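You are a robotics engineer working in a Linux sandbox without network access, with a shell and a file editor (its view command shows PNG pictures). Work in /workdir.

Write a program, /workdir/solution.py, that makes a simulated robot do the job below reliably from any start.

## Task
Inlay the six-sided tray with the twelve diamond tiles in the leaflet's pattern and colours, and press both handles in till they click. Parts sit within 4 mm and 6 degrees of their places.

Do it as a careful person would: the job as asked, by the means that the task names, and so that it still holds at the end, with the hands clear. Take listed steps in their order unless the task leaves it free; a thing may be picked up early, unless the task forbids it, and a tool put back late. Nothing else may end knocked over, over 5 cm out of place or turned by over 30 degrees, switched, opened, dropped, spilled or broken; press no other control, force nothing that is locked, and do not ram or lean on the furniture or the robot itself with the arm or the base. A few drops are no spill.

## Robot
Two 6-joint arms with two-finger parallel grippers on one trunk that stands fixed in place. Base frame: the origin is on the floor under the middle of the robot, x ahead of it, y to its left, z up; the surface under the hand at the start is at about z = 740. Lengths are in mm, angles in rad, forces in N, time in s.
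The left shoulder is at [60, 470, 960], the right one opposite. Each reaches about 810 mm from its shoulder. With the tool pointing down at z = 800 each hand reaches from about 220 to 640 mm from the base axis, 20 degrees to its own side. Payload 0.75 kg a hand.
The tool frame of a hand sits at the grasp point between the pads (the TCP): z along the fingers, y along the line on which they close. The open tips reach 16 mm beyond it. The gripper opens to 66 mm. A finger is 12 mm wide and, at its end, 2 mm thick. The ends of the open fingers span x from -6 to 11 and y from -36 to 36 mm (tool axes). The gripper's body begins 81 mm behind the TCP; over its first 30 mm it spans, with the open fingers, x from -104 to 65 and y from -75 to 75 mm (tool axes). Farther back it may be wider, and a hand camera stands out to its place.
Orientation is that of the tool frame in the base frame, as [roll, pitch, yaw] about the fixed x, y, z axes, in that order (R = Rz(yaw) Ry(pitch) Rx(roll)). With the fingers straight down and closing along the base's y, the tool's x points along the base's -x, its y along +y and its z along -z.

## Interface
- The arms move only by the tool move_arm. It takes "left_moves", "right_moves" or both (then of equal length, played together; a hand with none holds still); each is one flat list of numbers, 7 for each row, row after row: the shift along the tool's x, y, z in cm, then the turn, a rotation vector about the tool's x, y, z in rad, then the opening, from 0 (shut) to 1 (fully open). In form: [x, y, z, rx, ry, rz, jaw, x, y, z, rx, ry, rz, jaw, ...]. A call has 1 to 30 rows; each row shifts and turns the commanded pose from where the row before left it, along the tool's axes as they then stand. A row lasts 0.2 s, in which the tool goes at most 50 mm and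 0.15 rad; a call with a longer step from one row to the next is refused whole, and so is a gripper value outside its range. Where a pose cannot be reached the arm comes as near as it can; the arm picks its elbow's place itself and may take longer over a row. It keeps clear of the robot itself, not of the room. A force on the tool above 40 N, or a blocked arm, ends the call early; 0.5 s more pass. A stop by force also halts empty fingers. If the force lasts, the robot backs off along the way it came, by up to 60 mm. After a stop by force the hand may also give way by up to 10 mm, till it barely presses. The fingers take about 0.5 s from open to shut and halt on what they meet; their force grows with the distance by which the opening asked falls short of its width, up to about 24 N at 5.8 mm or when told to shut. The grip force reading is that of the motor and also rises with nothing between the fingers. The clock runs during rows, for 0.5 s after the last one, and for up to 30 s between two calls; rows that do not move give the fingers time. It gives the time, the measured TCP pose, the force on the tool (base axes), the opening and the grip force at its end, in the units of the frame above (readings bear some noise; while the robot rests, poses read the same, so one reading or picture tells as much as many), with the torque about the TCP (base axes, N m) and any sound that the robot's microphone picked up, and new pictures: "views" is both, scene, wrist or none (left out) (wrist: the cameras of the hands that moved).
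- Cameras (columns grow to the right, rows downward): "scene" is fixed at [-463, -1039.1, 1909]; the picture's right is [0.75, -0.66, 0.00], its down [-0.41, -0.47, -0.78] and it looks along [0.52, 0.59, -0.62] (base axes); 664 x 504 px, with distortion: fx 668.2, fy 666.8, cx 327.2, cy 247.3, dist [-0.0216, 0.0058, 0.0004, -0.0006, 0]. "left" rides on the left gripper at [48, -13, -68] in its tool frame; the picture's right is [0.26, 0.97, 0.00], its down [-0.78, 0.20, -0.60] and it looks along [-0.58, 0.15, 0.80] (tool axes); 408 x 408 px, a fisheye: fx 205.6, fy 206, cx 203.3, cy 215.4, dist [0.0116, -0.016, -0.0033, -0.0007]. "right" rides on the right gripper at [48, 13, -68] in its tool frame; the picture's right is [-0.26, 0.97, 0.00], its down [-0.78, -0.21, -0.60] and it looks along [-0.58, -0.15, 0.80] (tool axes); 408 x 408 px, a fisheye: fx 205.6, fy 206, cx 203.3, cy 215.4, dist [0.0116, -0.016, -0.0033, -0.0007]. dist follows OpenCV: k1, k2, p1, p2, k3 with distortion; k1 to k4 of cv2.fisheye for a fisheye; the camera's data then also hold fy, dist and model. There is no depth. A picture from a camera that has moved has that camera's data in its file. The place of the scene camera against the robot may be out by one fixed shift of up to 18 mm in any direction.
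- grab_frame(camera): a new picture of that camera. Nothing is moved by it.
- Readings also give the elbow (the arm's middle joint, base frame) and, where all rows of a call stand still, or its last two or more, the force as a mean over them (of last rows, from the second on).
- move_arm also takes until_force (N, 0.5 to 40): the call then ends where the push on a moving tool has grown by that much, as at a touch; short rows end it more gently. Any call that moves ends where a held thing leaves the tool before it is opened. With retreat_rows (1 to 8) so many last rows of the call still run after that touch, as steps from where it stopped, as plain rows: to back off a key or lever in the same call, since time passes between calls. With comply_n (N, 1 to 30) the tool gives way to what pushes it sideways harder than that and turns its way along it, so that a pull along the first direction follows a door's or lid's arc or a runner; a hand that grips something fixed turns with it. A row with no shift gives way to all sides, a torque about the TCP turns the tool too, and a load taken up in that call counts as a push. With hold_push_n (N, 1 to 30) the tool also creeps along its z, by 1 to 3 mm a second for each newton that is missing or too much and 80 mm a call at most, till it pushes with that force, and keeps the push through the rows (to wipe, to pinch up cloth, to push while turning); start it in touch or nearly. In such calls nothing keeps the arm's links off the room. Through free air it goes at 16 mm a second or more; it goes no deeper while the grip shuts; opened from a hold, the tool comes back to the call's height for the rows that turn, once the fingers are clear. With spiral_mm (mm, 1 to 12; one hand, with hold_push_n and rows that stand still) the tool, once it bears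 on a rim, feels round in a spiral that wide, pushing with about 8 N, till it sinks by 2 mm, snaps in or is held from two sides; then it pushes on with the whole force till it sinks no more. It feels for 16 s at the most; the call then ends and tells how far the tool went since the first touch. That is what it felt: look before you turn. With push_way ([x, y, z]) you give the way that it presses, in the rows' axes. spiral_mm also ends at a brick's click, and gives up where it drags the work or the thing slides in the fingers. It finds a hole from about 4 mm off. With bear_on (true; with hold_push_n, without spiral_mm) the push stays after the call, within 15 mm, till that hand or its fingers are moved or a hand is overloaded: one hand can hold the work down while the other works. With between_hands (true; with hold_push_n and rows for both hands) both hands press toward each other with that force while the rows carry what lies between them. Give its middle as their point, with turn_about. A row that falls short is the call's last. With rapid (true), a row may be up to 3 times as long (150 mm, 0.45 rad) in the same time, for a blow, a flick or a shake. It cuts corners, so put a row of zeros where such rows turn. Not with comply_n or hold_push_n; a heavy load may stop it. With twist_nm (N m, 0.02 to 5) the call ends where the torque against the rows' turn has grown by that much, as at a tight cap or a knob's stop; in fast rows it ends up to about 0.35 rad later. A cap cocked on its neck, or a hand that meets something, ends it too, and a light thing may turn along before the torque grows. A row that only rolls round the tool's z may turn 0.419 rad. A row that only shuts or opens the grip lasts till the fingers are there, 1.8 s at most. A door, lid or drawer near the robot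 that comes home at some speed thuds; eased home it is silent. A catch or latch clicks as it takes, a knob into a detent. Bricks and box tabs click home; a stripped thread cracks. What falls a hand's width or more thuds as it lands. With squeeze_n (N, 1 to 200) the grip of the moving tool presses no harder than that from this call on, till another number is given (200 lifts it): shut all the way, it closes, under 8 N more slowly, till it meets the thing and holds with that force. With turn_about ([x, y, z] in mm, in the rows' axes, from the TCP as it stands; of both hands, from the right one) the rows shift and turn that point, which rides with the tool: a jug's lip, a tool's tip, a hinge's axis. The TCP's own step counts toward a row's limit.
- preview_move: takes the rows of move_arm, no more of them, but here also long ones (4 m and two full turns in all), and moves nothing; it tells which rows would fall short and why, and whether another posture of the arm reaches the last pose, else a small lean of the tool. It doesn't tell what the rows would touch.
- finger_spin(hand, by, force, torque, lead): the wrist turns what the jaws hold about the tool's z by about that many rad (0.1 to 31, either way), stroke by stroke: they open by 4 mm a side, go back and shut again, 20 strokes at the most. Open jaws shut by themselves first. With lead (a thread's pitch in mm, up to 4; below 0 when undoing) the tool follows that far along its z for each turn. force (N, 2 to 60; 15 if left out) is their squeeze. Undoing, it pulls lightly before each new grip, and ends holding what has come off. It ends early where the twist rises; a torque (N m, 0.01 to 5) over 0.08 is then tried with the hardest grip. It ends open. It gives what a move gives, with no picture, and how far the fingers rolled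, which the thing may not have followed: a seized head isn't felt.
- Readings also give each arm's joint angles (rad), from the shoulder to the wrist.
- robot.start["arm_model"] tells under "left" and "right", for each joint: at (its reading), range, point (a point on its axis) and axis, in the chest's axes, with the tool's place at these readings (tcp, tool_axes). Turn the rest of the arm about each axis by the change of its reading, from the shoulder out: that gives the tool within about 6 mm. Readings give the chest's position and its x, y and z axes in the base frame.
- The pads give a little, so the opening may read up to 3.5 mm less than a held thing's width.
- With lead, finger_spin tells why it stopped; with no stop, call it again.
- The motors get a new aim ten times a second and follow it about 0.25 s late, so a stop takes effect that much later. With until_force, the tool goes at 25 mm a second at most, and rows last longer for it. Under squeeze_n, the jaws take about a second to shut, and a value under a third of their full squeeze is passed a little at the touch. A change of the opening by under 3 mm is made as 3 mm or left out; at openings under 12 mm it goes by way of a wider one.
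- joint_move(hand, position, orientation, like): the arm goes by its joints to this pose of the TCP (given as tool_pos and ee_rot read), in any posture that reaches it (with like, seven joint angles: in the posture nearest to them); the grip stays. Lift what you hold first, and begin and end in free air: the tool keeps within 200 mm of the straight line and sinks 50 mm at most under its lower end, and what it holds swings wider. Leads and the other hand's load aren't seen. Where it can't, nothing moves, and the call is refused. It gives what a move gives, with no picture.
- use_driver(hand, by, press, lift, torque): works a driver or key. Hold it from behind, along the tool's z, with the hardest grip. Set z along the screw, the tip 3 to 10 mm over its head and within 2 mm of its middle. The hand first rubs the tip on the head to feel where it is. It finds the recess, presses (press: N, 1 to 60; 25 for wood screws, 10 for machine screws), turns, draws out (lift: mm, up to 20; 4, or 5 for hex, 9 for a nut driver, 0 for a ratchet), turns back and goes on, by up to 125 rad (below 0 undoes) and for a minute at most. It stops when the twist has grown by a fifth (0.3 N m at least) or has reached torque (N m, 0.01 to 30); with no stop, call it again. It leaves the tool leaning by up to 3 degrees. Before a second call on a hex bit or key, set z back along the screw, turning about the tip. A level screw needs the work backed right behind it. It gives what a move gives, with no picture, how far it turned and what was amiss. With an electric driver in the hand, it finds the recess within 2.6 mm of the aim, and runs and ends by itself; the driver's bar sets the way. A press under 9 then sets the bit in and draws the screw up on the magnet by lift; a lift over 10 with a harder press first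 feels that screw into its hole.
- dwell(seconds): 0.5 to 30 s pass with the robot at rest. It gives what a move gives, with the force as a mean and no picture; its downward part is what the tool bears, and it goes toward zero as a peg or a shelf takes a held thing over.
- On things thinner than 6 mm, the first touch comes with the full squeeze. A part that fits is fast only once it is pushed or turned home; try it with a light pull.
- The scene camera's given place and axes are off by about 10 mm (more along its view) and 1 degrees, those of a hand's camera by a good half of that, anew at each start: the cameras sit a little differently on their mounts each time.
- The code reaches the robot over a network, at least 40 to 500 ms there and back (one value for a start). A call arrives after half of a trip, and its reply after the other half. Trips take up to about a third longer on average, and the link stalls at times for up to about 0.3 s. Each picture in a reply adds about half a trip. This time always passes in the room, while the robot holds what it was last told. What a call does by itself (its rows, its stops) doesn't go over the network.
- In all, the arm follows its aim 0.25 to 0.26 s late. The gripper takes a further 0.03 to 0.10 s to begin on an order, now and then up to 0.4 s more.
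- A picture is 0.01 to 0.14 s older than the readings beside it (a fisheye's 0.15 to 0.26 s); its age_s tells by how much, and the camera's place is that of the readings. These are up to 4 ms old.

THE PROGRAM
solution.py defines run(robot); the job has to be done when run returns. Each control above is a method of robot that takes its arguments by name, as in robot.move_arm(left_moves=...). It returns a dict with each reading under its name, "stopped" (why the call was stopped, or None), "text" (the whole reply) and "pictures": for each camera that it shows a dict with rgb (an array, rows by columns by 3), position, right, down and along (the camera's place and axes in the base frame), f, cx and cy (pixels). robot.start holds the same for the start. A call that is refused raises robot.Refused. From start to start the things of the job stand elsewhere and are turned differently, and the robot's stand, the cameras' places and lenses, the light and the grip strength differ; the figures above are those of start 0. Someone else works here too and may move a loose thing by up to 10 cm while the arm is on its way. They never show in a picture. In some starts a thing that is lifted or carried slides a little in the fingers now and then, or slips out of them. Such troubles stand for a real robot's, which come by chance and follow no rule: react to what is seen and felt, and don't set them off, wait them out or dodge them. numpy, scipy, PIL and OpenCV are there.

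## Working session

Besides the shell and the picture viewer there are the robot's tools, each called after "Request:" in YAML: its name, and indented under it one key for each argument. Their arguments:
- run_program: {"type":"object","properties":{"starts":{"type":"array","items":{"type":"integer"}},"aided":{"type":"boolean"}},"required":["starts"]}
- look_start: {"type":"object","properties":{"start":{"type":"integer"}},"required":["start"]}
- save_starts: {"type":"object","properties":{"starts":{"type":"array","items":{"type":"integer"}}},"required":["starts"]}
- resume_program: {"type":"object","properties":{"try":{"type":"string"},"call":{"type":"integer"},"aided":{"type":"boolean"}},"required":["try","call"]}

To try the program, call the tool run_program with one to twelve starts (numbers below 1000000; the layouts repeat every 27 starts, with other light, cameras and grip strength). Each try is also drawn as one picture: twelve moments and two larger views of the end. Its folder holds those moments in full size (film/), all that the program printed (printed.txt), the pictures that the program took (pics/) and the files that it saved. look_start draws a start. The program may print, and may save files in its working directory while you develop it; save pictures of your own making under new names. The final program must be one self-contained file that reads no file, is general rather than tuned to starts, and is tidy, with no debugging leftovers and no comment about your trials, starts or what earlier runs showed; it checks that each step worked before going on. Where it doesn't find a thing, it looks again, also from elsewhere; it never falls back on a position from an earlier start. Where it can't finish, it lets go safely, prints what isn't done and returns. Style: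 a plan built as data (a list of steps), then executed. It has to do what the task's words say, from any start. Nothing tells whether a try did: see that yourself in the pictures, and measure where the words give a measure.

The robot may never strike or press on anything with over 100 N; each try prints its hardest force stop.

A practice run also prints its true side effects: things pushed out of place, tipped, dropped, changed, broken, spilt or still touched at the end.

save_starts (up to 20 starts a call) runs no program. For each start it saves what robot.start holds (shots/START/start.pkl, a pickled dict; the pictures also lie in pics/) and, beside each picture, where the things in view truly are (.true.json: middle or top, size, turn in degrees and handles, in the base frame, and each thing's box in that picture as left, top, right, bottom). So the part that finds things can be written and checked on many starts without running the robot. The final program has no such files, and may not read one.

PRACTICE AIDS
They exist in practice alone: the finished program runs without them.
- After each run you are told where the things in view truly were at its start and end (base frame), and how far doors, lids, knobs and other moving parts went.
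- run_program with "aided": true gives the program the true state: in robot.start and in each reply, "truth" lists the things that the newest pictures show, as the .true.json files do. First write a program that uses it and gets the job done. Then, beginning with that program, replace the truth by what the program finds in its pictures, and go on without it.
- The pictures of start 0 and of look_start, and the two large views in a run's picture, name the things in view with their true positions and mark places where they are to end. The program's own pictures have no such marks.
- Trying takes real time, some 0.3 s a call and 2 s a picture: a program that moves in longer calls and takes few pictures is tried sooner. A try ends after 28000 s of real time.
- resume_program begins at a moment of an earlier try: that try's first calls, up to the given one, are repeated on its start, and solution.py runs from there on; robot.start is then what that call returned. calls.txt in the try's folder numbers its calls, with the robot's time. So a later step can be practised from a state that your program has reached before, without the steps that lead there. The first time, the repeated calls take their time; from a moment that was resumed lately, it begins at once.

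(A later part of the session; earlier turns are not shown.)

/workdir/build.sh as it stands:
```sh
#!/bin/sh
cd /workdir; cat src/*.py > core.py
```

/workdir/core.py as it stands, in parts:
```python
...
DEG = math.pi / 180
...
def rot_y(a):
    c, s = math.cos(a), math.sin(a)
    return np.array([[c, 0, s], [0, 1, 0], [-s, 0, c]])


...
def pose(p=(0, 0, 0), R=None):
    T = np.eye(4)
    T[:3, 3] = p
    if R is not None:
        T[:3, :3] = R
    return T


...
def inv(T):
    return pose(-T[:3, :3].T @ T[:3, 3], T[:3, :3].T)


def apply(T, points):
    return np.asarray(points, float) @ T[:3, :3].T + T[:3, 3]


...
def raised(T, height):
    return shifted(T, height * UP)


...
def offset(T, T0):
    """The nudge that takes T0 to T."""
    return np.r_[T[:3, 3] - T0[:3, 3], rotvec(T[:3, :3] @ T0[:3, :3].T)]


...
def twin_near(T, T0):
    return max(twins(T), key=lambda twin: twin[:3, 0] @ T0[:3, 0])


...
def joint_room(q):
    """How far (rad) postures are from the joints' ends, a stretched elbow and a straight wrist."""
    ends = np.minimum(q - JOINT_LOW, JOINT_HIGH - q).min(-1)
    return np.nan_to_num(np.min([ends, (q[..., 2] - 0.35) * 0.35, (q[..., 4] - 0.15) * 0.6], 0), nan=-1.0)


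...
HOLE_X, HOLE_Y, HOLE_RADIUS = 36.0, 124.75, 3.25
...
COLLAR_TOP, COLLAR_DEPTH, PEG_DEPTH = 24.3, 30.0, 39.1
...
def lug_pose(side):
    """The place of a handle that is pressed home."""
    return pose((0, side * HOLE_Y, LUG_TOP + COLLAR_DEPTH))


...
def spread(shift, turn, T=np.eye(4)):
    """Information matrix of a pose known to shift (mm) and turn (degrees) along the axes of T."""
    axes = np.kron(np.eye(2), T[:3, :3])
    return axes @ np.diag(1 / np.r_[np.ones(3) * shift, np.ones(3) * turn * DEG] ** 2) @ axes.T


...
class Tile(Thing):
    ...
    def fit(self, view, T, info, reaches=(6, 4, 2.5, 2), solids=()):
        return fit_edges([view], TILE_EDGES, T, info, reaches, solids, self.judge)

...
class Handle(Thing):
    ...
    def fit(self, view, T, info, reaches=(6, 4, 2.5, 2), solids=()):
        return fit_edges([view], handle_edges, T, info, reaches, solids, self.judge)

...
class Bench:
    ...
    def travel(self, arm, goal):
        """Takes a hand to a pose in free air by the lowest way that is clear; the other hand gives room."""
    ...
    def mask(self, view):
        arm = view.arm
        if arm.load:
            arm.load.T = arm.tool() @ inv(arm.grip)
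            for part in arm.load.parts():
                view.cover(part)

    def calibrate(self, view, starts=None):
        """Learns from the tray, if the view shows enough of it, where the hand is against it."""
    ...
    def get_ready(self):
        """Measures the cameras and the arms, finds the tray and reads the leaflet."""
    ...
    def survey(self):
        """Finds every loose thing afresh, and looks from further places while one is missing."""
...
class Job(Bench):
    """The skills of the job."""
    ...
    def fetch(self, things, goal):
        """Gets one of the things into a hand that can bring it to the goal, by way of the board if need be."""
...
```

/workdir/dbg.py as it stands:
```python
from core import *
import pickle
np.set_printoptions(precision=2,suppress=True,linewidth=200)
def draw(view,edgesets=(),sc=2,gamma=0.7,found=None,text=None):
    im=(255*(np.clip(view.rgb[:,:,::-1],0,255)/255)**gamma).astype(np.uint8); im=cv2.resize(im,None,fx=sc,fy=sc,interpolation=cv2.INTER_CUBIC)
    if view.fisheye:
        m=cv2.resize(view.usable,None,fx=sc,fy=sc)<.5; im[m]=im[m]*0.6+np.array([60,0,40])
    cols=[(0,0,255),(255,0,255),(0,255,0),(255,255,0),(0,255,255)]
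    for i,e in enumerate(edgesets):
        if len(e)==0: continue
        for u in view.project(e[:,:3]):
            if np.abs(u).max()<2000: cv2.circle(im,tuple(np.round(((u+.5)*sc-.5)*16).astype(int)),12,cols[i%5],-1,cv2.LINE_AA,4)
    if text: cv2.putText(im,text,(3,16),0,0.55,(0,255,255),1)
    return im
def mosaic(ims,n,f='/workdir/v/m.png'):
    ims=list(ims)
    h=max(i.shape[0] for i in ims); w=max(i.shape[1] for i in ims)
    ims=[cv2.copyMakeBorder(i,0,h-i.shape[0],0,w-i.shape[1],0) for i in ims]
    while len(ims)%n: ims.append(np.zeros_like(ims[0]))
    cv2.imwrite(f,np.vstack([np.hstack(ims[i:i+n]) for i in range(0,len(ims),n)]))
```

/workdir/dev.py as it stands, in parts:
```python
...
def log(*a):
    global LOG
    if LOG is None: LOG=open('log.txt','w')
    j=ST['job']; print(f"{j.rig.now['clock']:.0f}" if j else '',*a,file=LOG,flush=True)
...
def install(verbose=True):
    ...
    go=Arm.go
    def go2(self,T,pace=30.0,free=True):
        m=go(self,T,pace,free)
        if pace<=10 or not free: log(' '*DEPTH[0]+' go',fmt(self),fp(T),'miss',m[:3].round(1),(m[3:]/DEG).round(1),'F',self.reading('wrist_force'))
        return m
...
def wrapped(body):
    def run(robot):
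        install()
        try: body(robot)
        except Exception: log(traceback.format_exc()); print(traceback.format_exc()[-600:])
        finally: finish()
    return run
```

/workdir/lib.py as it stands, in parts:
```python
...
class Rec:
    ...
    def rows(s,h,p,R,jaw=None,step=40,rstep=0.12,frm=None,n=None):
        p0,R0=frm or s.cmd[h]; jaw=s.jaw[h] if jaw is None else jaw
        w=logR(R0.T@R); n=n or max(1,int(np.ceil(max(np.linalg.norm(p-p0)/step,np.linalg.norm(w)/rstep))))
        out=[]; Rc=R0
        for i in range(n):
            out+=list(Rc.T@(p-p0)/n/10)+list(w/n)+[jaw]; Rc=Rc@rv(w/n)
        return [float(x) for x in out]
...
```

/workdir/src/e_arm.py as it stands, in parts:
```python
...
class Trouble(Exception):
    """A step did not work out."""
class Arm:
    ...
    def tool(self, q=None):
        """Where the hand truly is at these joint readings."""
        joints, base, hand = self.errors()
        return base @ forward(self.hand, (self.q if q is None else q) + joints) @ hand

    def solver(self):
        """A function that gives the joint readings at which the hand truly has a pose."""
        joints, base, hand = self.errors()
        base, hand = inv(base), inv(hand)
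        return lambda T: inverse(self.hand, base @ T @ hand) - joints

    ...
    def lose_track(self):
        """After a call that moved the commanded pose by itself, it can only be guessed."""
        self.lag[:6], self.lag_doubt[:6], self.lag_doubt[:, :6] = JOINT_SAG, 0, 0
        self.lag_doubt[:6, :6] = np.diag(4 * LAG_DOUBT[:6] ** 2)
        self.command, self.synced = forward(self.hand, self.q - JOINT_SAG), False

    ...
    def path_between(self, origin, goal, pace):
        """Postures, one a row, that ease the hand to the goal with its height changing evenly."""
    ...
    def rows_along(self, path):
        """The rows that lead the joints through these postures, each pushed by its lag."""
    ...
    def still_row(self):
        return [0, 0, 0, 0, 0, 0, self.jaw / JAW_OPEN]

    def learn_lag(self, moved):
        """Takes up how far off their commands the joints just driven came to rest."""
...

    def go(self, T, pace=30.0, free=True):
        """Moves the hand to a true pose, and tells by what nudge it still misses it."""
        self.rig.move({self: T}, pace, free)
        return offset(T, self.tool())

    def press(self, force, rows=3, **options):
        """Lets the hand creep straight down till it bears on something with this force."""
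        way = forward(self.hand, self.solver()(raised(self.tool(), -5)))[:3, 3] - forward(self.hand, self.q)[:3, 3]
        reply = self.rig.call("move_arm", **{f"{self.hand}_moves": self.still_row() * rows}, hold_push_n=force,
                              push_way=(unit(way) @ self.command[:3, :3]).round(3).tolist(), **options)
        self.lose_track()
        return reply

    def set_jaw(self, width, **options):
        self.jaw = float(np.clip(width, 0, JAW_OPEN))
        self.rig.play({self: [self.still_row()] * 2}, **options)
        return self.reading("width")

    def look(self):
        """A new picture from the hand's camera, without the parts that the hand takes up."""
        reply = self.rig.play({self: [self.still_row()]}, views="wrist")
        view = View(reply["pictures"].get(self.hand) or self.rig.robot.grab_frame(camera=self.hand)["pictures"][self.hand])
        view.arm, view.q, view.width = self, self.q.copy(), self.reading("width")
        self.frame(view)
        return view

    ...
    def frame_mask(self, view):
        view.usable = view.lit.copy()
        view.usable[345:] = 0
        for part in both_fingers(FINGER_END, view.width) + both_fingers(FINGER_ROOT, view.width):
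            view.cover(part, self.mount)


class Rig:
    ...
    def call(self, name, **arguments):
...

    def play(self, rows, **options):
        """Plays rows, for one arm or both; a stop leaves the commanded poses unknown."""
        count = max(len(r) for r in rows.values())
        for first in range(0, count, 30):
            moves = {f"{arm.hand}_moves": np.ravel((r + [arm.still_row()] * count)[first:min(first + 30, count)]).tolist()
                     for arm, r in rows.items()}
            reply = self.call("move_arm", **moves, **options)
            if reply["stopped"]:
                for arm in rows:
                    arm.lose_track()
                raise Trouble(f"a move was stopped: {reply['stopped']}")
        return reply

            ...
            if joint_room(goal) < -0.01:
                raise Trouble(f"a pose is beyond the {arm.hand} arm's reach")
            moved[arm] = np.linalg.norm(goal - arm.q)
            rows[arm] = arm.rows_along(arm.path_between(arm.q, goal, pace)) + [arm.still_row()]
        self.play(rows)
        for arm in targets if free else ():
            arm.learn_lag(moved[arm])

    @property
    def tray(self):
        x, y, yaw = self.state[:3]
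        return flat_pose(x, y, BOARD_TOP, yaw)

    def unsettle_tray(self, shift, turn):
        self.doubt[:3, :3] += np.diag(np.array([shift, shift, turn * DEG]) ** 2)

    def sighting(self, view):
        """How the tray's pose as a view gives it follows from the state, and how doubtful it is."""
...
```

```bash
cd /workdir && cat src/d_vision.py src/b_kin.py
```

```text
# ---------------------------------------------------------------- pictures and edge fitting


class View:
    """A picture with its lens and the best known pose of its camera."""

    def __init__(self, picture):
        self.rgb = np.asarray(picture["rgb"], np.float32)
        self.focal = np.array([picture["f"], picture.get("fy", picture["f"])])
        self.centre = np.array([picture["cx"], picture["cy"]])
        self.dist = np.asarray(picture["dist"], float)
        self.fisheye = picture["model"] == "fisheye"
        u, _, vt = np.linalg.svd(np.array([picture["right"], picture["down"], picture["along"]]).T)
        self.read = pose(picture["position"], u @ vt)
        self.T = self.read.copy()
        rows, cols = np.indices(self.rgb.shape[:2])
        radius = np.hypot(cols - self.centre[0], rows - self.centre[1])
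        self.lit = (radius < (214 if self.fisheye else 1e4)).astype(np.float32)
        self.usable, self.maps = self.lit.copy(), {}

    def project(self, points, T=None):
        T = self.T if T is None else T
        c, k = (np.asarray(points, float) - T[:3, 3]) @ T[:3, :3], self.dist
        if self.fisheye:
            r = np.hypot(c[..., 0], c[..., 1]) + 1e-9
            t = np.arctan2(r, c[..., 2])
            s = np.minimum(t, 1.3) ** 2
            xy = c[..., :2] * (t * (1 + s * (k[0] + s * (k[1] + s * (k[2] + s * k[3])))) / r)[..., None]
        else:
            xy = c[..., :2] / np.maximum(c[..., 2:], 1.0)
            s = np.minimum((xy ** 2).sum(-1, keepdims=True), 2.0)
            xy = xy * (1 + s * (k[0] + s * k[1]))
        return xy * self.focal + self.centre

    def sample(self, uv, image=None):
        uv = np.asarray(uv, np.float32)
        grid = uv.reshape(len(uv), -1, 2)
        values = cv2.remap(self.rgb if image is None else image, grid, None, cv2.INTER_LINEAR)
        return values.reshape(uv.shape[:-1] + values.shape[2:])

    def cover(self, points, T=None, grow=1):
        """Leaves out the part of the picture that the hull of these points takes up."""
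        a, b = np.triu_indices(len(points), 1)
        mask = np.zeros(self.usable.shape, np.uint8)
        uv = self.project(np.vstack([points, (points[a] + points[b]) / 2]), T)
        cv2.fillConvexPoly(mask, cv2.convexHull(np.round(uv).astype(np.int32)), 1)
        self.usable[cv2.dilate(mask, np.ones((3, 3), np.uint8), iterations=grow) > 0] = 0

    def sees(self, uv):
        return self.sample(uv, self.usable) > 0.99

    def tints(self):
        """Red and blue against green, and green itself, as logarithms."""
        light = np.log(cv2.GaussianBlur(self.rgb, (0, 0), 0.6) + 6)
        return light[..., 0] - light[..., 1], light[..., 2] - light[..., 1], light[..., 1]

    def evidence(self, stuff):
        """For each pixel: 1 where it looks like this stuff, -1 where not, 0 where it is hidden."""
        if stuff not in self.maps:
            self.maps[stuff] = likeness(self, stuff).astype(np.float32) * 2 - 1
        return self.maps[stuff] * self.usable


def ramp(x, low, high):
    return np.clip((x - low) / (high - low), 0, 1)


def board_tint(views):
    """The tint of the board's wood in one camera's pictures: the measure for all other colours."""
    tints = np.vstack([np.stack(view.tints(), -1)[(view.usable > 0) & (view.rgb.max(2) < 245)] for view in views])
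    tint = np.array([0.2, -0.38])
    for reach in (0.2, 0.12, 0.07, 0.05):
        tint = np.median(tints[(np.linalg.norm(tints[:, :2] - tint, axis=1) < reach) & (tints[:, 2] > 4.2), :2], 0)
    return tint


def likeness(view, stuff):
    red, blue, light = view.tints()
    red, blue, burnt = red - view.arm.tint[0], blue - view.arm.tint[1], ramp(view.rgb.max(2), 240, 250)
    if stuff == "blue":
        return ramp(blue - red, 0.7, 0.88)
    if stuff == "green":
        return ramp(-red - blue, 0.13, 0.24) * ramp(-red, 0.12, 0.22) * (1 - ramp(view.rgb[..., 0], 225, 245))
    if stuff == "cream":
        plain = ramp(blue - red, 0.17, 0.27) * ramp(blue - red, 0.5, 0.42) * ramp(np.abs(red + blue - 0.04), 0.15, 0.09)
        return plain + burnt * (ramp(blue, 0.09, 0.16) * ramp(blue, 0.44, 0.36) - plain)
    if stuff == "walnut":
        return ramp(red + 0.65 * blue, 0.05, 0.11) * ramp(red, -0.16, -0.08)
    brass = (ramp(-blue, 0.1, 0.3) * ramp(red, -0.26, -0.16)).astype(np.float32)
    disc = cv2.getStructuringElement(cv2.MORPH_ELLIPSE, (15, 15))
    gleam = ramp(cv2.morphologyEx(light, cv2.MORPH_TOPHAT, disc), 0.08, 0.22)
    return np.maximum(brass, gleam * cv2.dilate(cv2.blur(brass, (3, 3)), disc[2:-2, 2:-2]) * ramp(red, -0.3, -0.24))


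def agreement(views, stuff, points):
    """The mean evidence at sets of points (one set a row), summed over the views."""
    return sum(view.sample(view.project(points), view.evidence(stuff)).mean(1) for view in views)


def scattered(poses, sizes, rng):
    """Poses nudged at random; sizes are in mm and degrees, along the base's axes."""
    d, poses = rng.normal(size=(len(poses), 6)) * sizes, poses.copy()
    poses[:, :3, 3] += d[:, :3]
    poses[:, :3, :3] = Rotation.from_rotvec(d[:, 3:] * DEG).as_matrix() @ poses[:, :3, :3]
    return poses


def search(rate, starts, sizes, count=300, rounds=10, settle=None):
    """The best pose, and its rating, that a shrinking random search finds from these starts."""
    rng, poses, sizes = np.random.default_rng(0), np.array(starts), np.array(sizes, float)
    for k in range(rounds):
        poses = np.vstack([poses, scattered(poses[np.arange(count) % len(poses)], sizes * 0.75 ** k, rng)])
        poses = settle(poses) if settle else poses
        rating = rate(poses)
        order = np.argsort(-rating)[:max(3, count // (8 + 4 * k))]
        poses = poses[order]
    return poses[0], float(rating[order[0]])


def seeds(views, stuff, centre, half, blur, least, spacing, most=8):
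    """Places, on the level of the centre, around which the views show much of this stuff."""
    x, y = np.meshgrid(*(np.arange(-h, h + 1, 3.0) for h in half), indexing="ij")
    points = np.stack([x, y, 0 * x], -1) + centre
    total, weight = 0, 1e-3
    for view in views:
        uv = view.project(points)
        near = (200 / np.linalg.norm(points - view.T[:3, 3], axis=2)) ** 3
        total = total + near * view.sample(uv, view.evidence(stuff) + view.usable) / 2
        weight = weight + near * view.sample(uv, view.usable)
    amount, found = cv2.GaussianBlur(total / weight, (0, 0), blur / 3), []
    while len(found) < most and amount.max() > least:
        found.append(points[np.unravel_index(amount.argmax(), amount.shape)])
        amount[np.linalg.norm(points - found[-1], axis=2) < spacing] = 0
    return found


def shown_edges(view, edges, solids=()):
    """The rows of an edge table (base frame) that the view should show."""
    eye = view.T[:3, 3]
    to_eye = unit(eye - edges[:, POINT])
    facing = (to_eye * edges[:, WALL]).sum(1)
    keep = np.where(edges[:, FACING] > 0, facing > 0.3, (facing < -0.02) | (edges[:, FACING] == 0))
    keep &= view.sees(view.project(edges[:, POINT]))
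    edges = edges[keep]
    return edges[~blocked(eye, edges[:, POINT] + 0.3 * UP, solids)] if len(edges) else edges


def find_steps(view, edges, reach, judge=None):
    """Looks across each edge sample, up to reach pixels, for the step that it should make.

    judge(view, edges, inner, outer) rates a step by the pixels just inside and outside it.
    Gives the places found, the edges' normals in the picture, and a weight for each.
    """
    p = edges[:, POINT]
    uv = view.project(p)
    along = unit(view.project(p + 0.1 * edges[:, ALONG]) - uv)
    normal = np.c_[along[:, 1], -along[:, 0]]
    normal *= np.sign(((view.project(p + 0.1 * edges[:, OUT]) - uv) * normal).sum(1))[:, None]
    s = np.arange(-round(2 * reach) - 6, round(2 * reach) + 7) / 2
    line = uv[:, None] + s[None, :, None] * normal[:, None]
    profile = sum(view.sample(line + k * along[:, None]) for k in (-1, 0, 1)) / 3
    slope = (profile[:, 4:] + 2 * profile[:, 3:-1] - 2 * profile[:, 1:-3] - profile[:, :-4])[:, 3:-3] / 4
    s, clear = s[5:-5], view.sees(line)
    clear = clear[:, 1:-9] & clear[:, 9:-1]
    strength = np.linalg.norm(slope, axis=2)
    step = edges[:, STEP, None]
    strength = np.where(step != 0, np.maximum(step * slope.sum(2) / math.sqrt(3), 0), strength)
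    score = np.sqrt(strength / (profile[:, 5:-5].mean(2) + 40)) * np.exp(-0.7 * (s / reach) ** 2) * clear
    if judge:
        score = score * judge(view, edges, line[:, 1:-9], line[:, 9:-1])
    peak = (strength[:, 1:-1] >= strength[:, :-2]) & (strength[:, 1:-1] > strength[:, 2:])
    score = score[:, 1:-1] * peak
    rows, best = np.arange(len(p)), score.argmax(1)
    a, b, c = (strength[rows, best + k] for k in range(3))
    where = s[best + 1] + 0.25 * np.clip((a - c) / np.minimum(a - 2 * b + c, -1e-6), -1, 1)
    weight = np.clip((score[rows, best] - 0.08) / 0.2, 0, 1) * (b > 3)
    return uv + where[:, None] * normal, normal, weight


def sensitivity(view, points, normal, pivot):
    """Pixels along each normal for a nudge of the points about the pivot."""
    uv = view.project(points)
    g = np.stack([((view.project(points + 0.05 * e) - uv) * normal).sum(1) / 0.05 for e in np.eye(3)], 1)
    return uv, np.c_[g, np.cross(points - pivot, g)]


def spread(shift, turn, T=np.eye(4)):
    """Information matrix of a pose known to shift (mm) and turn (degrees) along the axes of T."""
    axes = np.kron(np.eye(2), T[:3, :3])
    return axes @ np.diag(1 / np.r_[np.ones(3) * shift, np.ones(3) * turn * DEG] ** 2) @ axes.T


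class Fit:
    """A fitted pose: T, its information, and how many edge samples were sought and met."""

    def __init__(self, T, info, sought, met, sides):
        self.T, self.info, self.sought, self.met, self.sides = T, info, sought, met, sides
        self.share, self.merit = met / max(sought, 1), met - 0.6 * sought


def fit_edges(views, edges, T, info, reaches, solids=(), judge=None, start=None):
    """Moves a body from its expected pose T (information info) till its edges lie on those seen.

    edges is the body's edge table, or gives it for the eye's place in the body's frame.
    """
    expected, T = T, T if start is None else start
    for reach in reaches:
        found = []
        for view in views:
            rows = edges(apply(inv(T), view.T[:3, 3])) if callable(edges) else edges
            rows = shown_edges(view, moved_edges(rows, T), solids(T) if callable(solids) else solids)
            if len(rows):
                uv, normal, weight = find_steps(view, rows, reach, judge)
                found.append((view, apply(inv(T), rows[:, POINT]), uv, normal, weight, rows[:, EDGE].astype(int)))
        for scale in np.maximum(np.array([0.6, 0.35, 0.2, 0.15]) * reach, 0.45):
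            total, pull = info.copy(), info @ offset(expected, T)
            sought, met, sides = 0, 0, np.zeros(4)
            for view, local, uv, normal, weight, number in found:
                now, J = sensitivity(view, apply(T, local), normal, T[:3, 3])
                miss = ((uv - now) * normal).sum(1)
                w = weight / (1 + (miss / scale) ** 2) ** 2 / (1.0 + 0.25 * scale ** 2)
                total += J.T @ (J * w[:, None])
                pull += J.T @ (w * miss)
                good = (weight > 0.2) & (np.abs(miss) < 0.9)
                sought, met = sought + len(w), met + int(good.sum())
                sides += np.bincount(number[good], minlength=4)[:4]
            T = nudged(T, np.linalg.solve(total, pull))
    return Fit(T, total, sought, met, sides)


# ---------------------------------------------------------------- arm

UPPER_ARM = np.array([60.0, 0.0, 300.0])
FOREARM, HAND_LENGTH = 300.0, 199.7
JOINT_LOW = np.array([-3.05, -1.81, 0.20, -3.05, -1.83, -3.05])
JOINT_HIGH = np.array([3.05, 1.2217, 3.10, 3.05, 2.19, 3.05])


def shoulder(hand):
    return np.array([60.0, 470.0 * SIDE[hand], 960.0])


def forward(hand, q, frames=False):
    """Pose of the TCP; with frames also the joints' axes and a point on each."""
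    R0 = rot_z(q[0])
    R2 = R0 @ rot_y(q[1] + q[2])
    R3 = R2 @ rot_z(q[3])
    R = R3 @ rot_y(q[4]) @ rot_z(q[5])
    base = shoulder(hand)
    elbow = base + R0 @ rot_y(q[1]) @ UPPER_ARM
    wrist = elbow + FOREARM * R2[:, 2]
    T = pose(wrist + HAND_LENGTH * R[:, 2], R)
    if not frames:
        return T
    axes = np.array([UP, R0[:, 1], R0[:, 1], R2[:, 2], R3[:, 1], R[:, 2]])
    return T, axes, np.array([base, base, elbow, wrist, wrist, wrist])


def jacobian(hand, q, point=None):
    T, axes, points = forward(hand, q, True)
    point = T[:3, 3] if point is None else point
    return np.vstack([np.cross(axes, point - points).T, axes.T])


def inverse(hand, T):
    """Joint angles for one pose or many, elbow up and wrist bent down; nan beyond the arm's length."""
    w = T[..., :3, 3] - HAND_LENGTH * T[..., :3, 2] - shoulder(hand)
    upper, crook = np.linalg.norm(UPPER_ARM), math.atan2(UPPER_ARM[0], UPPER_ARM[2])
    fold = ((w ** 2).sum(-1) - upper ** 2 - FOREARM ** 2) / (2 * upper * FOREARM)
    bend, waist = np.arccos(np.where(np.abs(fold) < 1, fold, np.nan)), np.arctan2(w[..., 1], w[..., 0])
    first = (np.arctan2(np.hypot(w[..., 0], w[..., 1]), w[..., 2])
             - np.arctan2(FOREARM * np.sin(bend), upper + FOREARM * np.cos(bend)))
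    cw, sw, cp, sp = np.cos(waist), np.sin(waist), np.cos(first + bend), np.sin(first + bend)
    forearm = np.stack([cw * cp, sw * cp, -sp, -sw, cw, 0 * cw, cw * sp, sw * sp, cp], -1)
    M = forearm.reshape(w.shape + (3,)) @ T[..., :3, :3]
    return np.stack([waist, first - crook, bend + crook, np.arctan2(M[..., 1, 2], M[..., 0, 2]),
                     np.arccos(np.clip(M[..., 2, 2], -1, 1)), np.arctan2(M[..., 2, 1], -M[..., 2, 0])], -1)


def joint_room(q):
    """How far (rad) postures are from the joints' ends, a stretched elbow and a straight wrist."""
    ends = np.minimum(q - JOINT_LOW, JOINT_HIGH - q).min(-1)
    return np.nan_to_num(np.min([ends, (q[..., 2] - 0.35) * 0.35, (q[..., 4] - 0.15) * 0.6], 0), nan=-1.0)
```

```bash
cd /workdir && python - <<'EOF'
import re
p='src/e_arm.py'; s=open(p).read()
old=s[s.index('    def go(self, T, pace=30.0, free=True):'):s.index('    def press(self, force')]
new='''    def go(self, T, pace=30.0, free=True, via=()):
        """Moves the hand to a true pose and tells by what nudge it misses it. Lags are learnt from free moves."""
        postures = [self.q, *self.solver()(np.array([*via, T]))]
        if joint_room(np.array(postures[1:])).min() < -0.01:
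            raise Trouble(f"a pose is beyond the {self.hand} arm's reach")
        path = [q for origin, goal in zip(postures, postures[1:]) for q in self.path_between(origin, goal, pace)]
        self.play(self.rows_along(path) + [self.still_row()])
        if free:
            self.learn_lag(np.linalg.norm(postures[-1] - postures[0]))
        return offset(T, self.tool())

    def play(self, rows, **options):
        """Plays rows; a stop leaves the commanded pose unknown."""
        for first in range(0, len(rows), 30):
            reply = self.rig.call("move_arm", **{f"{self.hand}_moves": np.ravel(rows[first:first + 30]).tolist()}, **options)
            if reply["stopped"]:
                self.lose_track()
                raise Trouble(f"a move was stopped: {reply['stopped']}")
        return reply

'''
s=s.replace(old,new)
s=s.replace('self.rig.play({self: [self.still_row()] * 2}, **options)','self.play([self.still_row()] * 2, **options)')
s=s.replace('self.rig.play({self: [self.still_row()]}, views="wrist")','self.play([self.still_row()], views="wrist")')
old=s[s.index('    def play(self, rows, **options):\n        """Plays rows, for one'):s.index('    @property\n    def tray(self)')]
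s=s.replace(old,'')
open(p,'w').write(s)
p='dev.py'; s=open(p).read()
s=s.replace("def go2(self,T,pace=30.0,free=True):\n        m=go(self,T,pace,free)","def go2(self,T,pace=30.0,free=True,via=()):\n        m=go(self,T,pace,free,via)")
open(p,'w').write(s)
EOF
grep -n "rig.move\|rig.play" src/*.py; ./build.sh
cat > solution.py <<'EOF'
import sys; sys.path.insert(0,'/workdir')
from dev import *
def body(robot):
    j=Job(robot); j.get_ready(); j.survey(); rng=np.random.default_rng(0)
    for side in (-1,):
        hs=[t for t in j.things if isinstance(t,Handle) and t.home is None]
        carry=j.fetch(hs,raised(j.rig.tray@lug_pose(side),10)); arm,h=carry.arm,carry.thing
        seat=twin_near(lug_pose(side),inv(j.rig.tray)@carry.goal)
        s=np.sign(carry.grip.T[0,0]); tip=np.array([s*HOLE_X,0,-PEG_DEPTH]); hole=apply(seat,[s*HOLE_X,0,-COLLAR_DEPTH])
        def aim(d): return j.rig.tray@pose(hole+d,seat[:3,:3]@rot_y(s*6*DEG))@pose(-tip)@arm.grip
        def off(): return apply(inv(j.rig.tray)@arm.tool()@inv(arm.grip),tip)-hole
        def contact(v,z):
            T=arm.tool()@inv(arm.grip); r=apply(T,tip)-T[:3,3]; row=np.array([0,0,1,r[1],-r[0],0])
            return h.fit(v,raised(T,-z),spread((4,1,3),(6,6,3),arm.tool())+np.outer(row,row)/0.1**2,(5,3,2,2))
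        def look():
            v=arm.look(); j.mask(v); j.calibrate(v); arm.frame_mask(v); return v
        j.travel(arm,raised(carry.goal@carry.grip.T,35))
        for height in (16,8):
            j.look(arm); arm.go(aim([-6,0,height]),10)
        j.look(arm)
        for k in range(37):
            mode=('x+','y+','peck','x-','y-','peck')[k%6] if k else 'cal'
            w=np.array({'x+':[1,0,0],'x-':[-1,0,0],'y+':[0,1,0],'y-':[0,-1,0]}.get(mode,[0,0,0]),float)
            d=np.array([-7.,0,0]) if mode=='cal' else np.zeros(3)
            arm.go(aim(d-3*w+[0,0,7]),10); arm.go(aim(d-2.5*w+[0,0,3]),5); a=off()
            arm.go(aim(d+2.5*w+[0,0,-6]),1.5,free=False,via=[aim(d-2.5*w+[0,0,-4])]); b0=off()
            v=look(); b=off(); g=arm.grip; f=contact(v,b[2]); c=apply(inv(j.rig.tray)@f.T,tip)-hole
            inside=b[2]<-2.5 and k>0
            if inside:
                arm.go(aim([0,0,-9]),2,free=False); e=off(); v2=look()
                arm.go(aim([0,0,5]),3,free=False)
            else: arm.grip=inv(f.T)@arm.tool(); arm.go(raised(arm.tool(),6),5,free=False)
            dg=offset(inv(arm.grip),inv(g))
            log('PECK',k,mode,v.n,'hover',a.round(1),'end',b0.round(1),b.round(1),'contactfit',c.round(1),f.met,f.sought,'dgrip',dg[:3].round(1),(dg[3:]/DEG).round(1),f'IN {e.round(1)}' if inside else '')
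run=wrapped(body)
EOF
```

```text
(no output)
```

Request:
run_program:
  starts: [20,9]
  aided: true

```text
start 20: the program ran to its end; ended at 679 s after 307 calls; force stops 0; side effects: inlay handle1 is still touched; picture: runs/022_start20/film.png
truly, at the start (base frame, mm): cream diamond tile middle [350.0, 257.0, 761.0], turned -86.0 degrees; cream diamond tile middle [560.0, -173.0, 761.0], turned -90.0 degrees; cream diamond tile middle [448.0, 377.0, 761.0], turned -88.0 degrees; cream diamond tile middle [448.0, -327.0, 761.0], turned -93.0 degrees; green diamond tile middle [438.0, -207.0, 761.0], turned -95.0 degrees; green diamond tile middle [522.0, 421.0, 761.0], turned 94.0 degrees; green diamond tile middle [576.0, -400.0, 761.0], turned 3.0 degrees; green diamond tile middle [339.0, 380.0, 761.0], turned 7.0 degrees; blue diamond tile middle [633.0, 446.0, 761.0], turned 18.0 degrees; blue diamond tile middle [350.0, -207.0, 761.0], turned -93.0 degrees; blue diamond tile middle [438.0, 257.0, 761.0], turned -86.0 degrees; blue diamond tile middle [333.0, -364.0, 761.0], turned -100.0 degrees; brass handle middle [715.0, 317.0, 747.0], turned -10.0 degrees; brass handle middle [610.0, -305.0, 781.0], turned 0.0 degrees; six-sided tray middle [495.0, 25.0, 765.0], turned -90.0 degrees; inlay carrying board middle [475.0, 25.0, 753.0], turned -90.0 degrees
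truly, at the end (base frame, mm): cream diamond tile middle [350.0, 257.0, 761.0], turned -86.0 degrees; cream diamond tile middle [560.0, -173.0, 761.0], turned -90.0 degrees; cream diamond tile middle [448.0, 377.0, 761.0], turned -88.0 degrees; cream diamond tile middle [448.0, -327.0, 761.0], turned -93.0 degrees; green diamond tile middle [438.0, -207.0, 761.0], turned -95.0 degrees; green diamond tile middle [522.0, 421.0, 761.0], turned 94.0 degrees; green diamond tile middle [576.0, -400.0, 761.0], turned 3.0 degrees; green diamond tile middle [339.0, 380.0, 761.0], turned 7.0 degrees; blue diamond tile middle [633.0, 446.0, 761.0], turned 18.0 degrees; blue diamond tile middle [350.0, -207.0, 761.0], turned -93.0 degrees; blue diamond tile middle [438.0, 257.0, 761.0], turned -86.0 degrees; blue diamond tile middle [333.0, -364.0, 761.0], turned -100.0 degrees; brass handle middle [715.0, 317.0, 747.0], turned -10.0 degrees; brass handle middle [499.0, -105.0, 805.0], turned 79.0 degrees; six-sided tray middle [496.0, 25.0, 765.0], turned -89.0 degrees; inlay carrying board middle [475.0, 25.0, 753.0], turned -90.0 degrees

start 9: the program ran to its end; ended at 268 s after 128 calls; force stops 0; side effects: none; picture: runs/022_start9/film.png
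truly, at the start (base frame, mm): cream diamond tile middle [309.0, 265.0, 761.0], turned -69.0 degrees; cream diamond tile middle [540.0, -144.0, 761.0], turned 153.0 degrees; cream diamond tile middle [448.0, 427.0, 761.0], turned -88.0 degrees; cream diamond tile middle [448.0, -277.0, 761.0], turned -93.0 degrees; green diamond tile middle [438.0, -157.0, 761.0], turned -95.0 degrees; green diamond tile middle [526.0, 307.0, 761.0], turned -88.0 degrees; green diamond tile middle [536.0, -277.0, 761.0], turned -93.0 degrees; green diamond tile middle [324.0, 468.0, 761.0], turned 33.0 degrees; blue diamond tile middle [550.0, 470.0, 761.0], turned -25.0 degrees; blue diamond tile middle [350.0, -157.0, 761.0], turned -93.0 degrees; blue diamond tile middle [438.0, 307.0, 761.0], turned -86.0 degrees; blue diamond tile middle [355.0, -326.0, 761.0], turned -112.0 degrees; brass handle middle [621.0, 323.0, 762.0], turned -87.0 degrees; brass handle middle [631.0, -300.0, 762.0], turned -40.0 degrees; six-sided tray middle [495.0, 75.0, 765.0], turned -90.0 degrees; inlay carrying board middle [475.0, 75.0, 753.0], turned -90.0 degrees
truly, at the end (base frame, mm): cream diamond tile middle [543.0, -152.0, 761.0], turned 158.0 degrees; cream diamond tile middle [448.0, 427.0, 761.0], turned -88.0 degrees; cream diamond tile middle [448.0, -277.0, 761.0], turned -93.0 degrees; green diamond tile middle [431.0, -161.0, 761.0], turned -84.0 degrees; green diamond tile middle [526.0, 307.0, 761.0], turned -88.0 degrees; green diamond tile middle [536.0, -277.0, 761.0], turned -93.0 degrees; green diamond tile middle [324.0, 468.0, 761.0], turned 33.0 degrees; blue diamond tile middle [550.0, 470.0, 761.0], turned -25.0 degrees; blue diamond tile middle [350.0, -157.0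, 761.0], turned -93.0 degrees; blue diamond tile middle [438.0, 307.0, 761.0], turned -86.0 degrees; blue diamond tile middle [355.0, -326.0, 761.0], turned -112.0 degrees; brass handle middle [506.0, -136.0, 771.0], turned -76.0 degrees; brass handle middle [631.0, -300.0, 762.0], turned -40.0 degrees; six-sided tray middle [496.0, 75.0, 765.0], turned -90.0 degrees; inlay carrying board middle [475.0, 75.0, 753.0], turned -90.0 degrees; tray leaflet middle [766.0, 74.0, 873.0], turned -90.0 degrees
-3*w+[0,0,7]),10); arm.go(aim(d-2.5*w+[0,0,3]),5); a=off()
                                   ~~~~~~^^^^^^^^^^^^^^^^^^^^^^^^
  File "/workdir/dev.py", line 78, in go2
    m=go(self,T,pace,free,via)
  File "/workdir/core.py", line 864, in go
    self.play(self.rows_along(path) + [self.still_row()])
    ~~~~~~~~~^^^^^^^^^^^^^^^^^^^^^^^^^^^^^^^^^^^^^^^^^^^^
  File "/workdir/core.py", line 875, in play
    raise Trouble(f"a move was stopped: {reply['stopped']}")
core.Trouble: a move was stopped: stopped in row 3 (left hand): the held thing left the tool; the commanded pose is now the measured one
```

```bash
cd /workdir && grep PECK runs/022_start20/log.txt | cut -c1-200 | sed 's/  */ /g'; echo; tail -n 42 runs/022_start9/log.txt | head -n 24 | cut -c1-220| sed 's/  */ /g'
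```

```text
180 PECK 0 cal 29 hover [-6.7 -0.6 2.8] end [-3. 1.2 0.7] [-3. 1.1 0.9] contactfit [-3.3 2. 0. ] 78 118 dgrip [-0.1 0.2 1.2] [-1.6 -1.5 -0.7] 
191 PECK 1 y+ 30 hover [-0.3 -2.5 3.9] end [ 3. 2.7 -0.3] [ 3.2 2.7 -0.4] contactfit [3.5 1.2 0. ] 73 118 dgrip [ 0.1 -0.4 0. ] [-0.9 1.6 0.6] 
206 PECK 2 peck 31 hover [ 0.6 -0.6 2.2] end [-0.5 1. -5.4] [-0.4 0.9 -5.4] contactfit [ 0.8 -0.5 0. ] 34 138 dgrip [0. 0. 0.] [0. 0. 0.] IN [ 0.2 0.7 -7.8]
217 PECK 3 x- 33 hover [4. 0.4 4.2] end [-0.3 0.6 -1.3] [-0.4 0.3 -1.3] contactfit [ 0.5 -0.6 0. ] 82 119 dgrip [ 0.1 0.1 -1.7] [ 2.3 1.9 -0.1] 
228 PECK 4 y- 34 hover [-0.3 2.8 2.2] end [1.9 3.4 0.9] [1.3 3.1 0.8] contactfit [1.3 5.1 0. ] 69 118 dgrip [ 0.2 -0.1 1.8] [-1.5 -2. -1.1] 
244 PECK 5 peck 35 hover [-0.3 0.1 3.9] end [-0.3 0.8 -6.2] [ 0. 0.5 -6.1] contactfit [ 1.1 -2. -0. ] 33 137 dgrip [0. 0. 0.] [0. 0. 0.] IN [ 0. 0.7 -8.3]
259 PECK 6 x+ 37 hover [-4.3 0.1 1.4] end [ 0.9 1.3 -6.6] [ 0.6 1.3 -6.4] contactfit [ 1.5 -2. 0. ] 29 135 dgrip [0. 0. 0.] [0. 0. 0.] IN [ 0.7 0.7 -7.3]
274 PECK 7 y+ 39 hover [ 0.1 -3.5 2.9] end [ 0.9 1.7 -5.9] [ 0.8 1.7 -5.8] contactfit [ 1.6 -1.8 0. ] 30 137 dgrip [0. 0. 0.] [0. 0. 0.] IN [ 0.2 0.8 -7.3]
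288 PECK 8 peck 41 hover [-0.7 -0.6 1.7] end [-0. 0.5 -5.7] [ 0.1 0.8 -5.5] contactfit [ 0.8 -1.3 -0. ] 33 138 dgrip [0. 0. 0.] [0. 0. 0.] IN [-0.1 0.7 -8.2]
299 PECK 9 x- 43 hover [1.9 0. 2.8] end [-1. 1.5 -2.5] [-1. 1.7 -2.2] contactfit [-0.3 -1.5 0.1] 57 129 dgrip [-0.5 -0.9 -1.2] [-1.6 2.9 -0. ] 
311 PECK 10 y- 44 hover [1.2 2.2 4.6] end [0.7 4. 1.7] [1.5 4. 1.9] contactfit [1. 5.9 0. ] 89 118 dgrip [0.4 0.9 1.3] [ 0.5 -1.5 0.1] 
321 PECK 11 peck 45 hover [-0.4 -0.4 2.4] end [ 0.7 1.7 -0.5] [ 0.7 1.5 -0.6] contactfit [ 0.7 -0.1 0. ] 84 119 dgrip [-0.2 0.1 -1. ] [1.1 2.1 0.9] 
337 PECK 12 x+ 46 hover [-3. 0.3 2.7] end [ 0.3 0.7 -6. ] [-0.1 0.6 -6.4] contactfit [ 1.3 -1.2 0. ] 30 137 dgrip [0. 0. 0.] [0. 0. 0.] IN [ 0.1 -0.1 -7.5]
352 PECK 13 y+ 48 hover [ 0.1 -3. 2.1] end [-0.1 2.4 -6. ] [-0.3 2.6 -5.9] contactfit [ 1.2 -0.5 0.1] 31 138 dgrip [0. 0. 0.] [0. 0. 0.] IN [-1.1 2.3 -7.3]
362 PECK 14 peck 50 hover [-0.8 -0.6 1.9] end [2. 2. 0.] [ 2.1 2.3 -0.2] contactfit [ 2.4 -1.7 0.2] 83 122 dgrip [-0. 0. -0.] [-4.6 1.3 0.5] 
373 PECK 15 x- 51 hover [2.4 0.4 2. ] end [ 2.1 0.3 -0.4] [ 2.1 0.6 -0.2] contactfit [ 2.4 -0. 0. ] 88 122 dgrip [ 0.1 -0.1 0.1] [-0.8 0.4 -0.1] 
384 PECK 16 y- 52 hover [-0.5 2.4 2.9] end [ 1.2 2.1 -0.4] [ 0.8 1.9 -0.4] contactfit [1.2 2.3 0. ] 82 123 dgrip [-0.2 -0.2 0.4] [-0.4 0. -0.8] 
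399 PECK 17 peck 53 hover [0.7 0.9 4.2] end [-0.1 0.9 -4.5] [ 0. 0.9 -4.3] contactfit [ 0.4 -0.8 0. ] 37 133 dgrip [0. 0. 0.] [0. 0. 0.] IN [-0.1 1.5 -6.7]
414 PECK 18 x+ 55 hover [-2.8 -0.9 2.5] end [-0.4 1. -6.9] [-0.2 1.2 -6.7] contactfit [ 1. -2.3 0.1] 24 135 dgrip [0. 0. 0.] [0. 0. 0.] IN [-0.2 0.8 -7.1]
429 PECK 19 y+ 57 hover [-0.4 -2.7 2.8] end [-1.3 5.4 -2.8] [-1.3 5.6 -2.7] contactfit [-0.9 4.1 -0. ] 40 131 dgrip [0. 0. 0.] [0. 0. 0.] IN [-1.5 5.4 -3.4]
443 PECK 20 peck 59 hover [-0.5 0.6 1.5] end [ 1.7 0.5 -3. ] [ 2. 0.3 -3.1] contactfit [ 2.8 -4.3 0.1] 43 134 dgrip [0. 0. 0.] [0. 0. 0.] IN [ 2.2 0.8 -3. ]
459 PECK 21 x- 61 hover [2.6 1. 3.8] end [-0.3 -0.8 -3.6] [-0.6 -0.5 -3.2] contactfit [-0.2 -4.9 0.1] 45 134 dgrip [0. 0. 0.] [0. 0. 0.] IN [ 0.6 2. -3.3]
474 PECK 22 y- 63 hover [-0.6 2.8 2.5] end [ 0.8 1.5 -3.6] [ 0.5 1.4 -3.5] contactfit [-1. 1.5 0. ] 30 132 dgrip [0. 0. 0.] [0. 0. 0.] IN [ 0.6 2.3 -3.5]
488 PECK 23 peck 65 hover [-0.3 -0.3 2.4] end [ 1.3 0.3 -3.9] [ 1.4 0.4 -3.5] contactfit [ 1.6 -1.2 -0. ] 20 132 dgrip [0. 0. 0.] [0. 0. 0.] IN [ 1.8 1.4 -3.5]
503 PECK 24 x+ 67 hover [-3.3 0.6 3.1] end [ 2.2 0.9 -3.6] [ 2.2 0.9 -3.5] contactfit [ 2.2 -1.6 -0. ] 20 134 dgrip [0. 0. 0.] [0. 0. 0.] IN [ 2.4 1.1 -3.4]
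518 PECK 25 y+ 69 hover [ 0.9 -3.3 3.4] end [ 2.1 1.2 -3.8] [ 2. 1.7 -3.6] contactfit [ 2.1 -0.7 0. ] 12 133 dgrip [0. 0. 0.] [0. 0. 0.] IN [ 1.1 2.1 -3.7]
532 PECK 26 peck 71 hover [-0. 0.1 2.5] end [-0.3 0.1 -5.1] [-0.3 -0. -5.2] contactfit [0.6 1.2 0. ] 10 133 dgrip [0. 0. 0.] [0. 0. 0.] IN [-0.2 0.7 -6.3]
548 PECK 27 x- 73 hover [2.8 0. 3.7] end [-1.4 -0.2 -5.6] [-1.7 -0.4 -5.1] contactfit [-1.1 -0.9 0. ] 11 131 dgrip [0. 0. 0.] [0. 0. 0.] IN [-0. 0.9 -7. ]
562 PECK 28 y- 75 hover [-0.2 1.6 2. ] end [ 0.3 -2. -5.7] [ 0.3 -2.1 -5.5] contactfit [ 0.6 -3.4 0. ] 11 131 dgrip [0. 0. 0.] [0. 0. 0.] IN [-0.1 1.2 -6.5]
577 PECK 29 peck 77 hover [2.1 1.3 4.9] end [-1.3 -0.6 -6. ] [-1.3 -0.7 -6.1] contactfit [-0.4 -1.5 0. ] 13 132 dgrip [0. 0. 0.] [0. 0. 0.] IN [-0.7 -0.2 -8.2]
592 PECK 30 x+ 79 hover [-2.7 0.1 2.7] end [ 2.2 -0.2 -5.1] [ 2.4 -0.3 -4.9] contactfit [2.6 0.7 0. ] 11 131 dgrip [0. 0. 0.] [0. 0. 0.] IN [ 2.8 -0.5 -5. ]
607 PECK 31 y+ 81 hover [ 0.5 -3.1 2.1] end [ 1.5 0.8 -3.4] [ 1.4 0.9 -3.6] contactfit [ 2.5 -2.1 0. ] 14 132 dgrip [0. 0. 0.] [0. 0. 0.] IN [ 2. 1.1 -3.3]
622 PECK 32 peck 83 hover [1.4 0.8 3.7] end [-0.8 0.2 -5.9] [-1. -0.1 -6.1] contactfit [-0.2 0.1 0. ] 9 132 dgrip [0. 0. 0.] [0. 0. 0.] IN [-0.2 0.4 -8.2]
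637 PECK 33 x- 85 hover [1.5 0.1 1.4] end [-2.2 0.2 -5.3] [-2.6 0.2 -5.1] contactfit [-1.1 -2.5 0. ] 13 131 dgrip [0. 0. 0.] [0. 0. 0.] IN [-0.7 -0.1 -8.7]
652 PECK 34 y- 87 hover [-2. 2.5 1.4] end [ 1.2 -1.9 -4.7] [ 1.1 -2.1 -4.9] contactfit [ 1.4 -2.1 0. ] 10 130 dgrip [0. 0. 0.] [0. 0. 0.] IN [ 1.9 -0.3 -4.9]
662 PECK 35 peck 89 hover [-0.7 0.3 3. ] end [ 1.9 1. -2.1] [ 1.6 0.9 -2.3] contactfit [2.2 0.2 0.1] 28 120 dgrip [-0.8 -1.6 0.7] [-2.5 1.3 -1.2] 
678 PECK 36 x+ 90 hover [-1.7 0. 4.1] end [ 3.1 -1.1 -5.2] [ 3.2 -1. -5. ] contactfit [ 4. -2.6 0. ] 6 132 dgrip [0. 0. 0.] [0. 0. 0.] IN [ 3. -0.6 -5.2]

230 go L (493.6,-35.9,827.5 y8.2 t74.7) miss [-1.2 0.2 2.7] [-0.3 -0.1 0. ] F [3.9, -3.1, -3.5]
230 PECK 4 y- 37 hover [0.6 2.4 3.4] end [ 0.7 -1.8 -4.7] [-0.1 -1.6 -4.9] contactfit [0.2 1.7 0.1] 40 140 dgrip [0. 0. 0.] [0. 0. 0.] IN [-0.1 -1.8 -4.9]
231 go L (493.6,-35.9,829.5 y8.2 t74.7) miss [0.1 0.1 2.4] [-0.1 -0.1 0.3] F [3.7, -2.6, -3.4]
232 go L (493.6,-35.9,825.5 y8.2 t74.7) miss [-0.3 -0.2 0.2] [-0.3 0.1 0.2] F [0.8, -0.6, 0.2]
236 go L (493.6,-35.9,816.5 y8.2 t74.7) miss [ 0.9 1.5 -0.5] [-0.2 0.2 0.3] F [-4.5, 3.8, 2.2]
236 tray view39 78 83 [-0. -0.4 0. ] [-0.06 0. 0.02]
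238 go L (493.6,-35.9,813.5 y8.2 t74.7) miss [-0.1 0.9 -4.2] [0.1 0.2 0.2] F [-3.6, 4.0, 4.7]
239 tray view40 77 84 [ 0.3 -0. 0. ] [-0.03 -0.02 0.04]
241 go L (493.6,-35.9,827.5 y8.2 t74.7) miss [ 0.3 -0.1 0.6] [-0.4 -0.3 -0.1] F [2.1, -2.1, -3.4]
241 PECK 5 peck 39 hover [0.3 0.3 2.8] end [-0.8 -1.4 -5.4] [-0.8 -1.2 -5.4] contactfit [-0.5 1.7 0. ] 31 139 dgrip [0. 0. 0.] [0. 0. 0.] IN [ 0.2 -1.2 -4.7]
242 go L (490.6,-35.9,829.5 y8.2 t74.7) miss [-1.5 0.7 0.2] [-0.2 0. 0. ] F [4.5, -2.9, -3.3]
244 go L (491.1,-35.9,825.5 y8.2 t74.7) miss [ 0.5 0.3 -0.5] [-0.1 0.3 0.3] F [-0.2, 0.1, 0.5]
248 go L (496.1,-35.9,816.5 y8.2 t74.7) miss [ 2.6 1.1 -0.9] [ 0.2 -0. 0.3] F [-4.2, 1.7, 2.4]
249 tray view41 77 83 [ 0.1 -0.2 -0.2] [-0.01 0.02 0.06]
251 go L (493.6,-35.9,813.5 y8.2 t74.7) miss [-0. 1. -4.5] [0.4 0.1 0.2] F [0.6, 1.0, 6.6]
252 tray view42 75 84 [ 0.2 -0.2 0.1] [-0.03 -0.02 0.05]
254 go L (493.6,-35.9,827.5 y8.2 t74.7) miss [ 0.4 -0.4 0.8] [-0.1 -0.2 -0.1] F [3.0, -4.0, -3.5]
254 PECK 6 x+ 41 hover [-2.9 -0.4 3.7] end [-0.2 -1.4 -5. ] [-0.4 -1.3 -4.8] contactfit [0.1 1.8 0.1] 40 140 dgrip [0. 0. 0.] [0. 0. 0.] IN [ 0.1 -1.4 -4.3]
255 go L (493.6,-38.9,829.5 y8.2 t74.7) miss [1.2 1. 1.7] [-0.3 -0.4 0. ] F [-2.7, 2.6, 1.4]
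257 go L (493.6,-38.4,825.5 y8.2 t74.7) miss [-0. 0.4 -2.8] [0.3 0.1 0. ] F [0.2, -0.3, 0.4]
261 go L (493.6,-33.4,816.5 y8.2 t74.7) miss [ 0.8 2. -3.9] [0.3 0.1 0.1] F [2.7, -2.9, -3.5]
262 tray view43 80 85 [ 0.1 0. -0.1] [-0.02 0.01 0.05]
264 go L (492.5,-35.3,826.4 y8.0 t75.0) miss [ 0.5 -0. 2.9] [-0.3 -0.1 -0. ] F [1.4, -2.3, -3.7]
264 PECK 7 y+ 43 hover [ 0.1 -3.2 5.9] end [-0.7 0.2 -2. ] [-1. 0.3 -2. ] contactfit [-0.4 1.5 0. ] 86 120 dgrip [-0.4 0.8 -1.5] [-1.9 2.3 0.6] 
```

```bash
cd /workdir && grep PECK runs/022_start9/log.txt | cut -c1-200 | sed 's/  */ /g'; grep -n "SOUND\|STOP" runs/022_start*/log.txt; python show.py 022_start9 31,36,41,42,43 1.0 nodots 2>&1 | tail -n 3; cat show.py | head -30
```

```text
189 PECK 0 cal 33 hover [-6.7 0.1 3.4] end [-4.5 -2.1 1. ] [-4.7 -1.8 1. ] contactfit [-4.9 -1.7 0. ] 56 121 dgrip [ 0.2 -0.4 0.5] [ 0.8 -0.4 -0.4] 
198 PECK 1 y+ 34 hover [-0.3 -2.8 4.4] end [ 0.8 -1.4 -0.2] [ 0.9 -1.1 -0.2] contactfit [ 1.2 -1.7 0. ] 60 120 dgrip [-0. 0.2 0.6] [-0.4 0.5 0.1] 
206 PECK 2 peck 35 hover [-0.9 0.3 1.6] end [-0.1 -3.4 -1.1] [ 0.2 -3.4 -1. ] contactfit [ 0.5 -0.8 0.1] 88 121 dgrip [-0.4 0.4 -0.2] [2.8 1.3 1.1] 
217 PECK 3 x- 36 hover [ 3.4 -0.2 4.8] end [ 1.3 -0.1 0.9] [1.1 0.4 0.5] contactfit [1.2 2.5 0. ] 60 121 dgrip [ 0.3 -0.4 -0.2] [ 1.9 0.6 -0.1] 
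230 PECK 4 y- 37 hover [0.6 2.4 3.4] end [ 0.7 -1.8 -4.7] [-0.1 -1.6 -4.9] contactfit [0.2 1.7 0.1] 40 140 dgrip [0. 0. 0.] [0. 0. 0.] IN [-0.1 -1.8 -4.9]
241 PECK 5 peck 39 hover [0.3 0.3 2.8] end [-0.8 -1.4 -5.4] [-0.8 -1.2 -5.4] contactfit [-0.5 1.7 0. ] 31 139 dgrip [0. 0. 0.] [0. 0. 0.] IN [ 0.2 -1.2 -4.7]
254 PECK 6 x+ 41 hover [-2.9 -0.4 3.7] end [-0.2 -1.4 -5. ] [-0.4 -1.3 -4.8] contactfit [0.1 1.8 0.1] 40 140 dgrip [0. 0. 0.] [0. 0. 0.] IN [ 0.1 -1.4 -4.3]
264 PECK 7 y+ 43 hover [ 0.1 -3.2 5.9] end [-0.7 0.2 -2. ] [-1. 0.3 -2. ] contactfit [-0.4 1.5 0. ] 86 120 dgrip [-0.4 0.8 -1.5] [-1.9 2.3 0.6] 
runs/022_start9/log.txt:121:268 STOP stopped in row 3 (left hand): the held thing left the tool; the commanded pose is now the measured one
import sys,pickle,glob,cv2,numpy as np
from dbg import mosaic
def loadv(run):
    d=sorted(glob.glob(f'/workdir/runs/*{run}*'))[-1]; return pickle.load(open(d+'/views.pkl','rb'))
def pic(v,sc=1.5,gamma=.75,dots=True):
    im=(255*(v['rgb'][:,:,::-1]/255.)**gamma).astype(np.uint8); im=cv2.resize(im,None,fx=sc,fy=sc,interpolation=cv2.INTER_CUBIC)
    best={}
    for uv,met,sought,kind in v['drawn']:
        key=kind if kind=='tray' else (kind,)+tuple((uv.mean(0)//40).astype(int)) if len(uv) else 0
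        if key not in best or met>=best[key][1]: best[key]=(uv,met,sought,kind)
    for i,(uv,met,sought,kind) in enumerate(best.values()):
        for u in uv if dots else []: cv2.circle(im,tuple(np.round(((u+.5)*sc-.5)*16).astype(int)),11,(255,0,255) if kind=='tray' else (0,0,255),-1,cv2.LINE_AA,4)
    cv2.putText(im,f"{v['n']} {v['hand'][0]} "+' '.join(f'{b[1]}/{b[2]}' for b in best.values()),(3,16),0,0.5,(0,255,255),1)
    return im[:int(350*sc)]
if __name__=='__main__':
    V=loadv(sys.argv[1]); ns=[int(x) for x in sys.argv[2].split(',')]; sc=float(sys.argv[3]) if len(sys.argv)>3 else 1.25
    mosaic([pic(V[n],sc,dots=len(sys.argv)<5) for n in ns],min(len(ns),int(1640/408/sc)))
```

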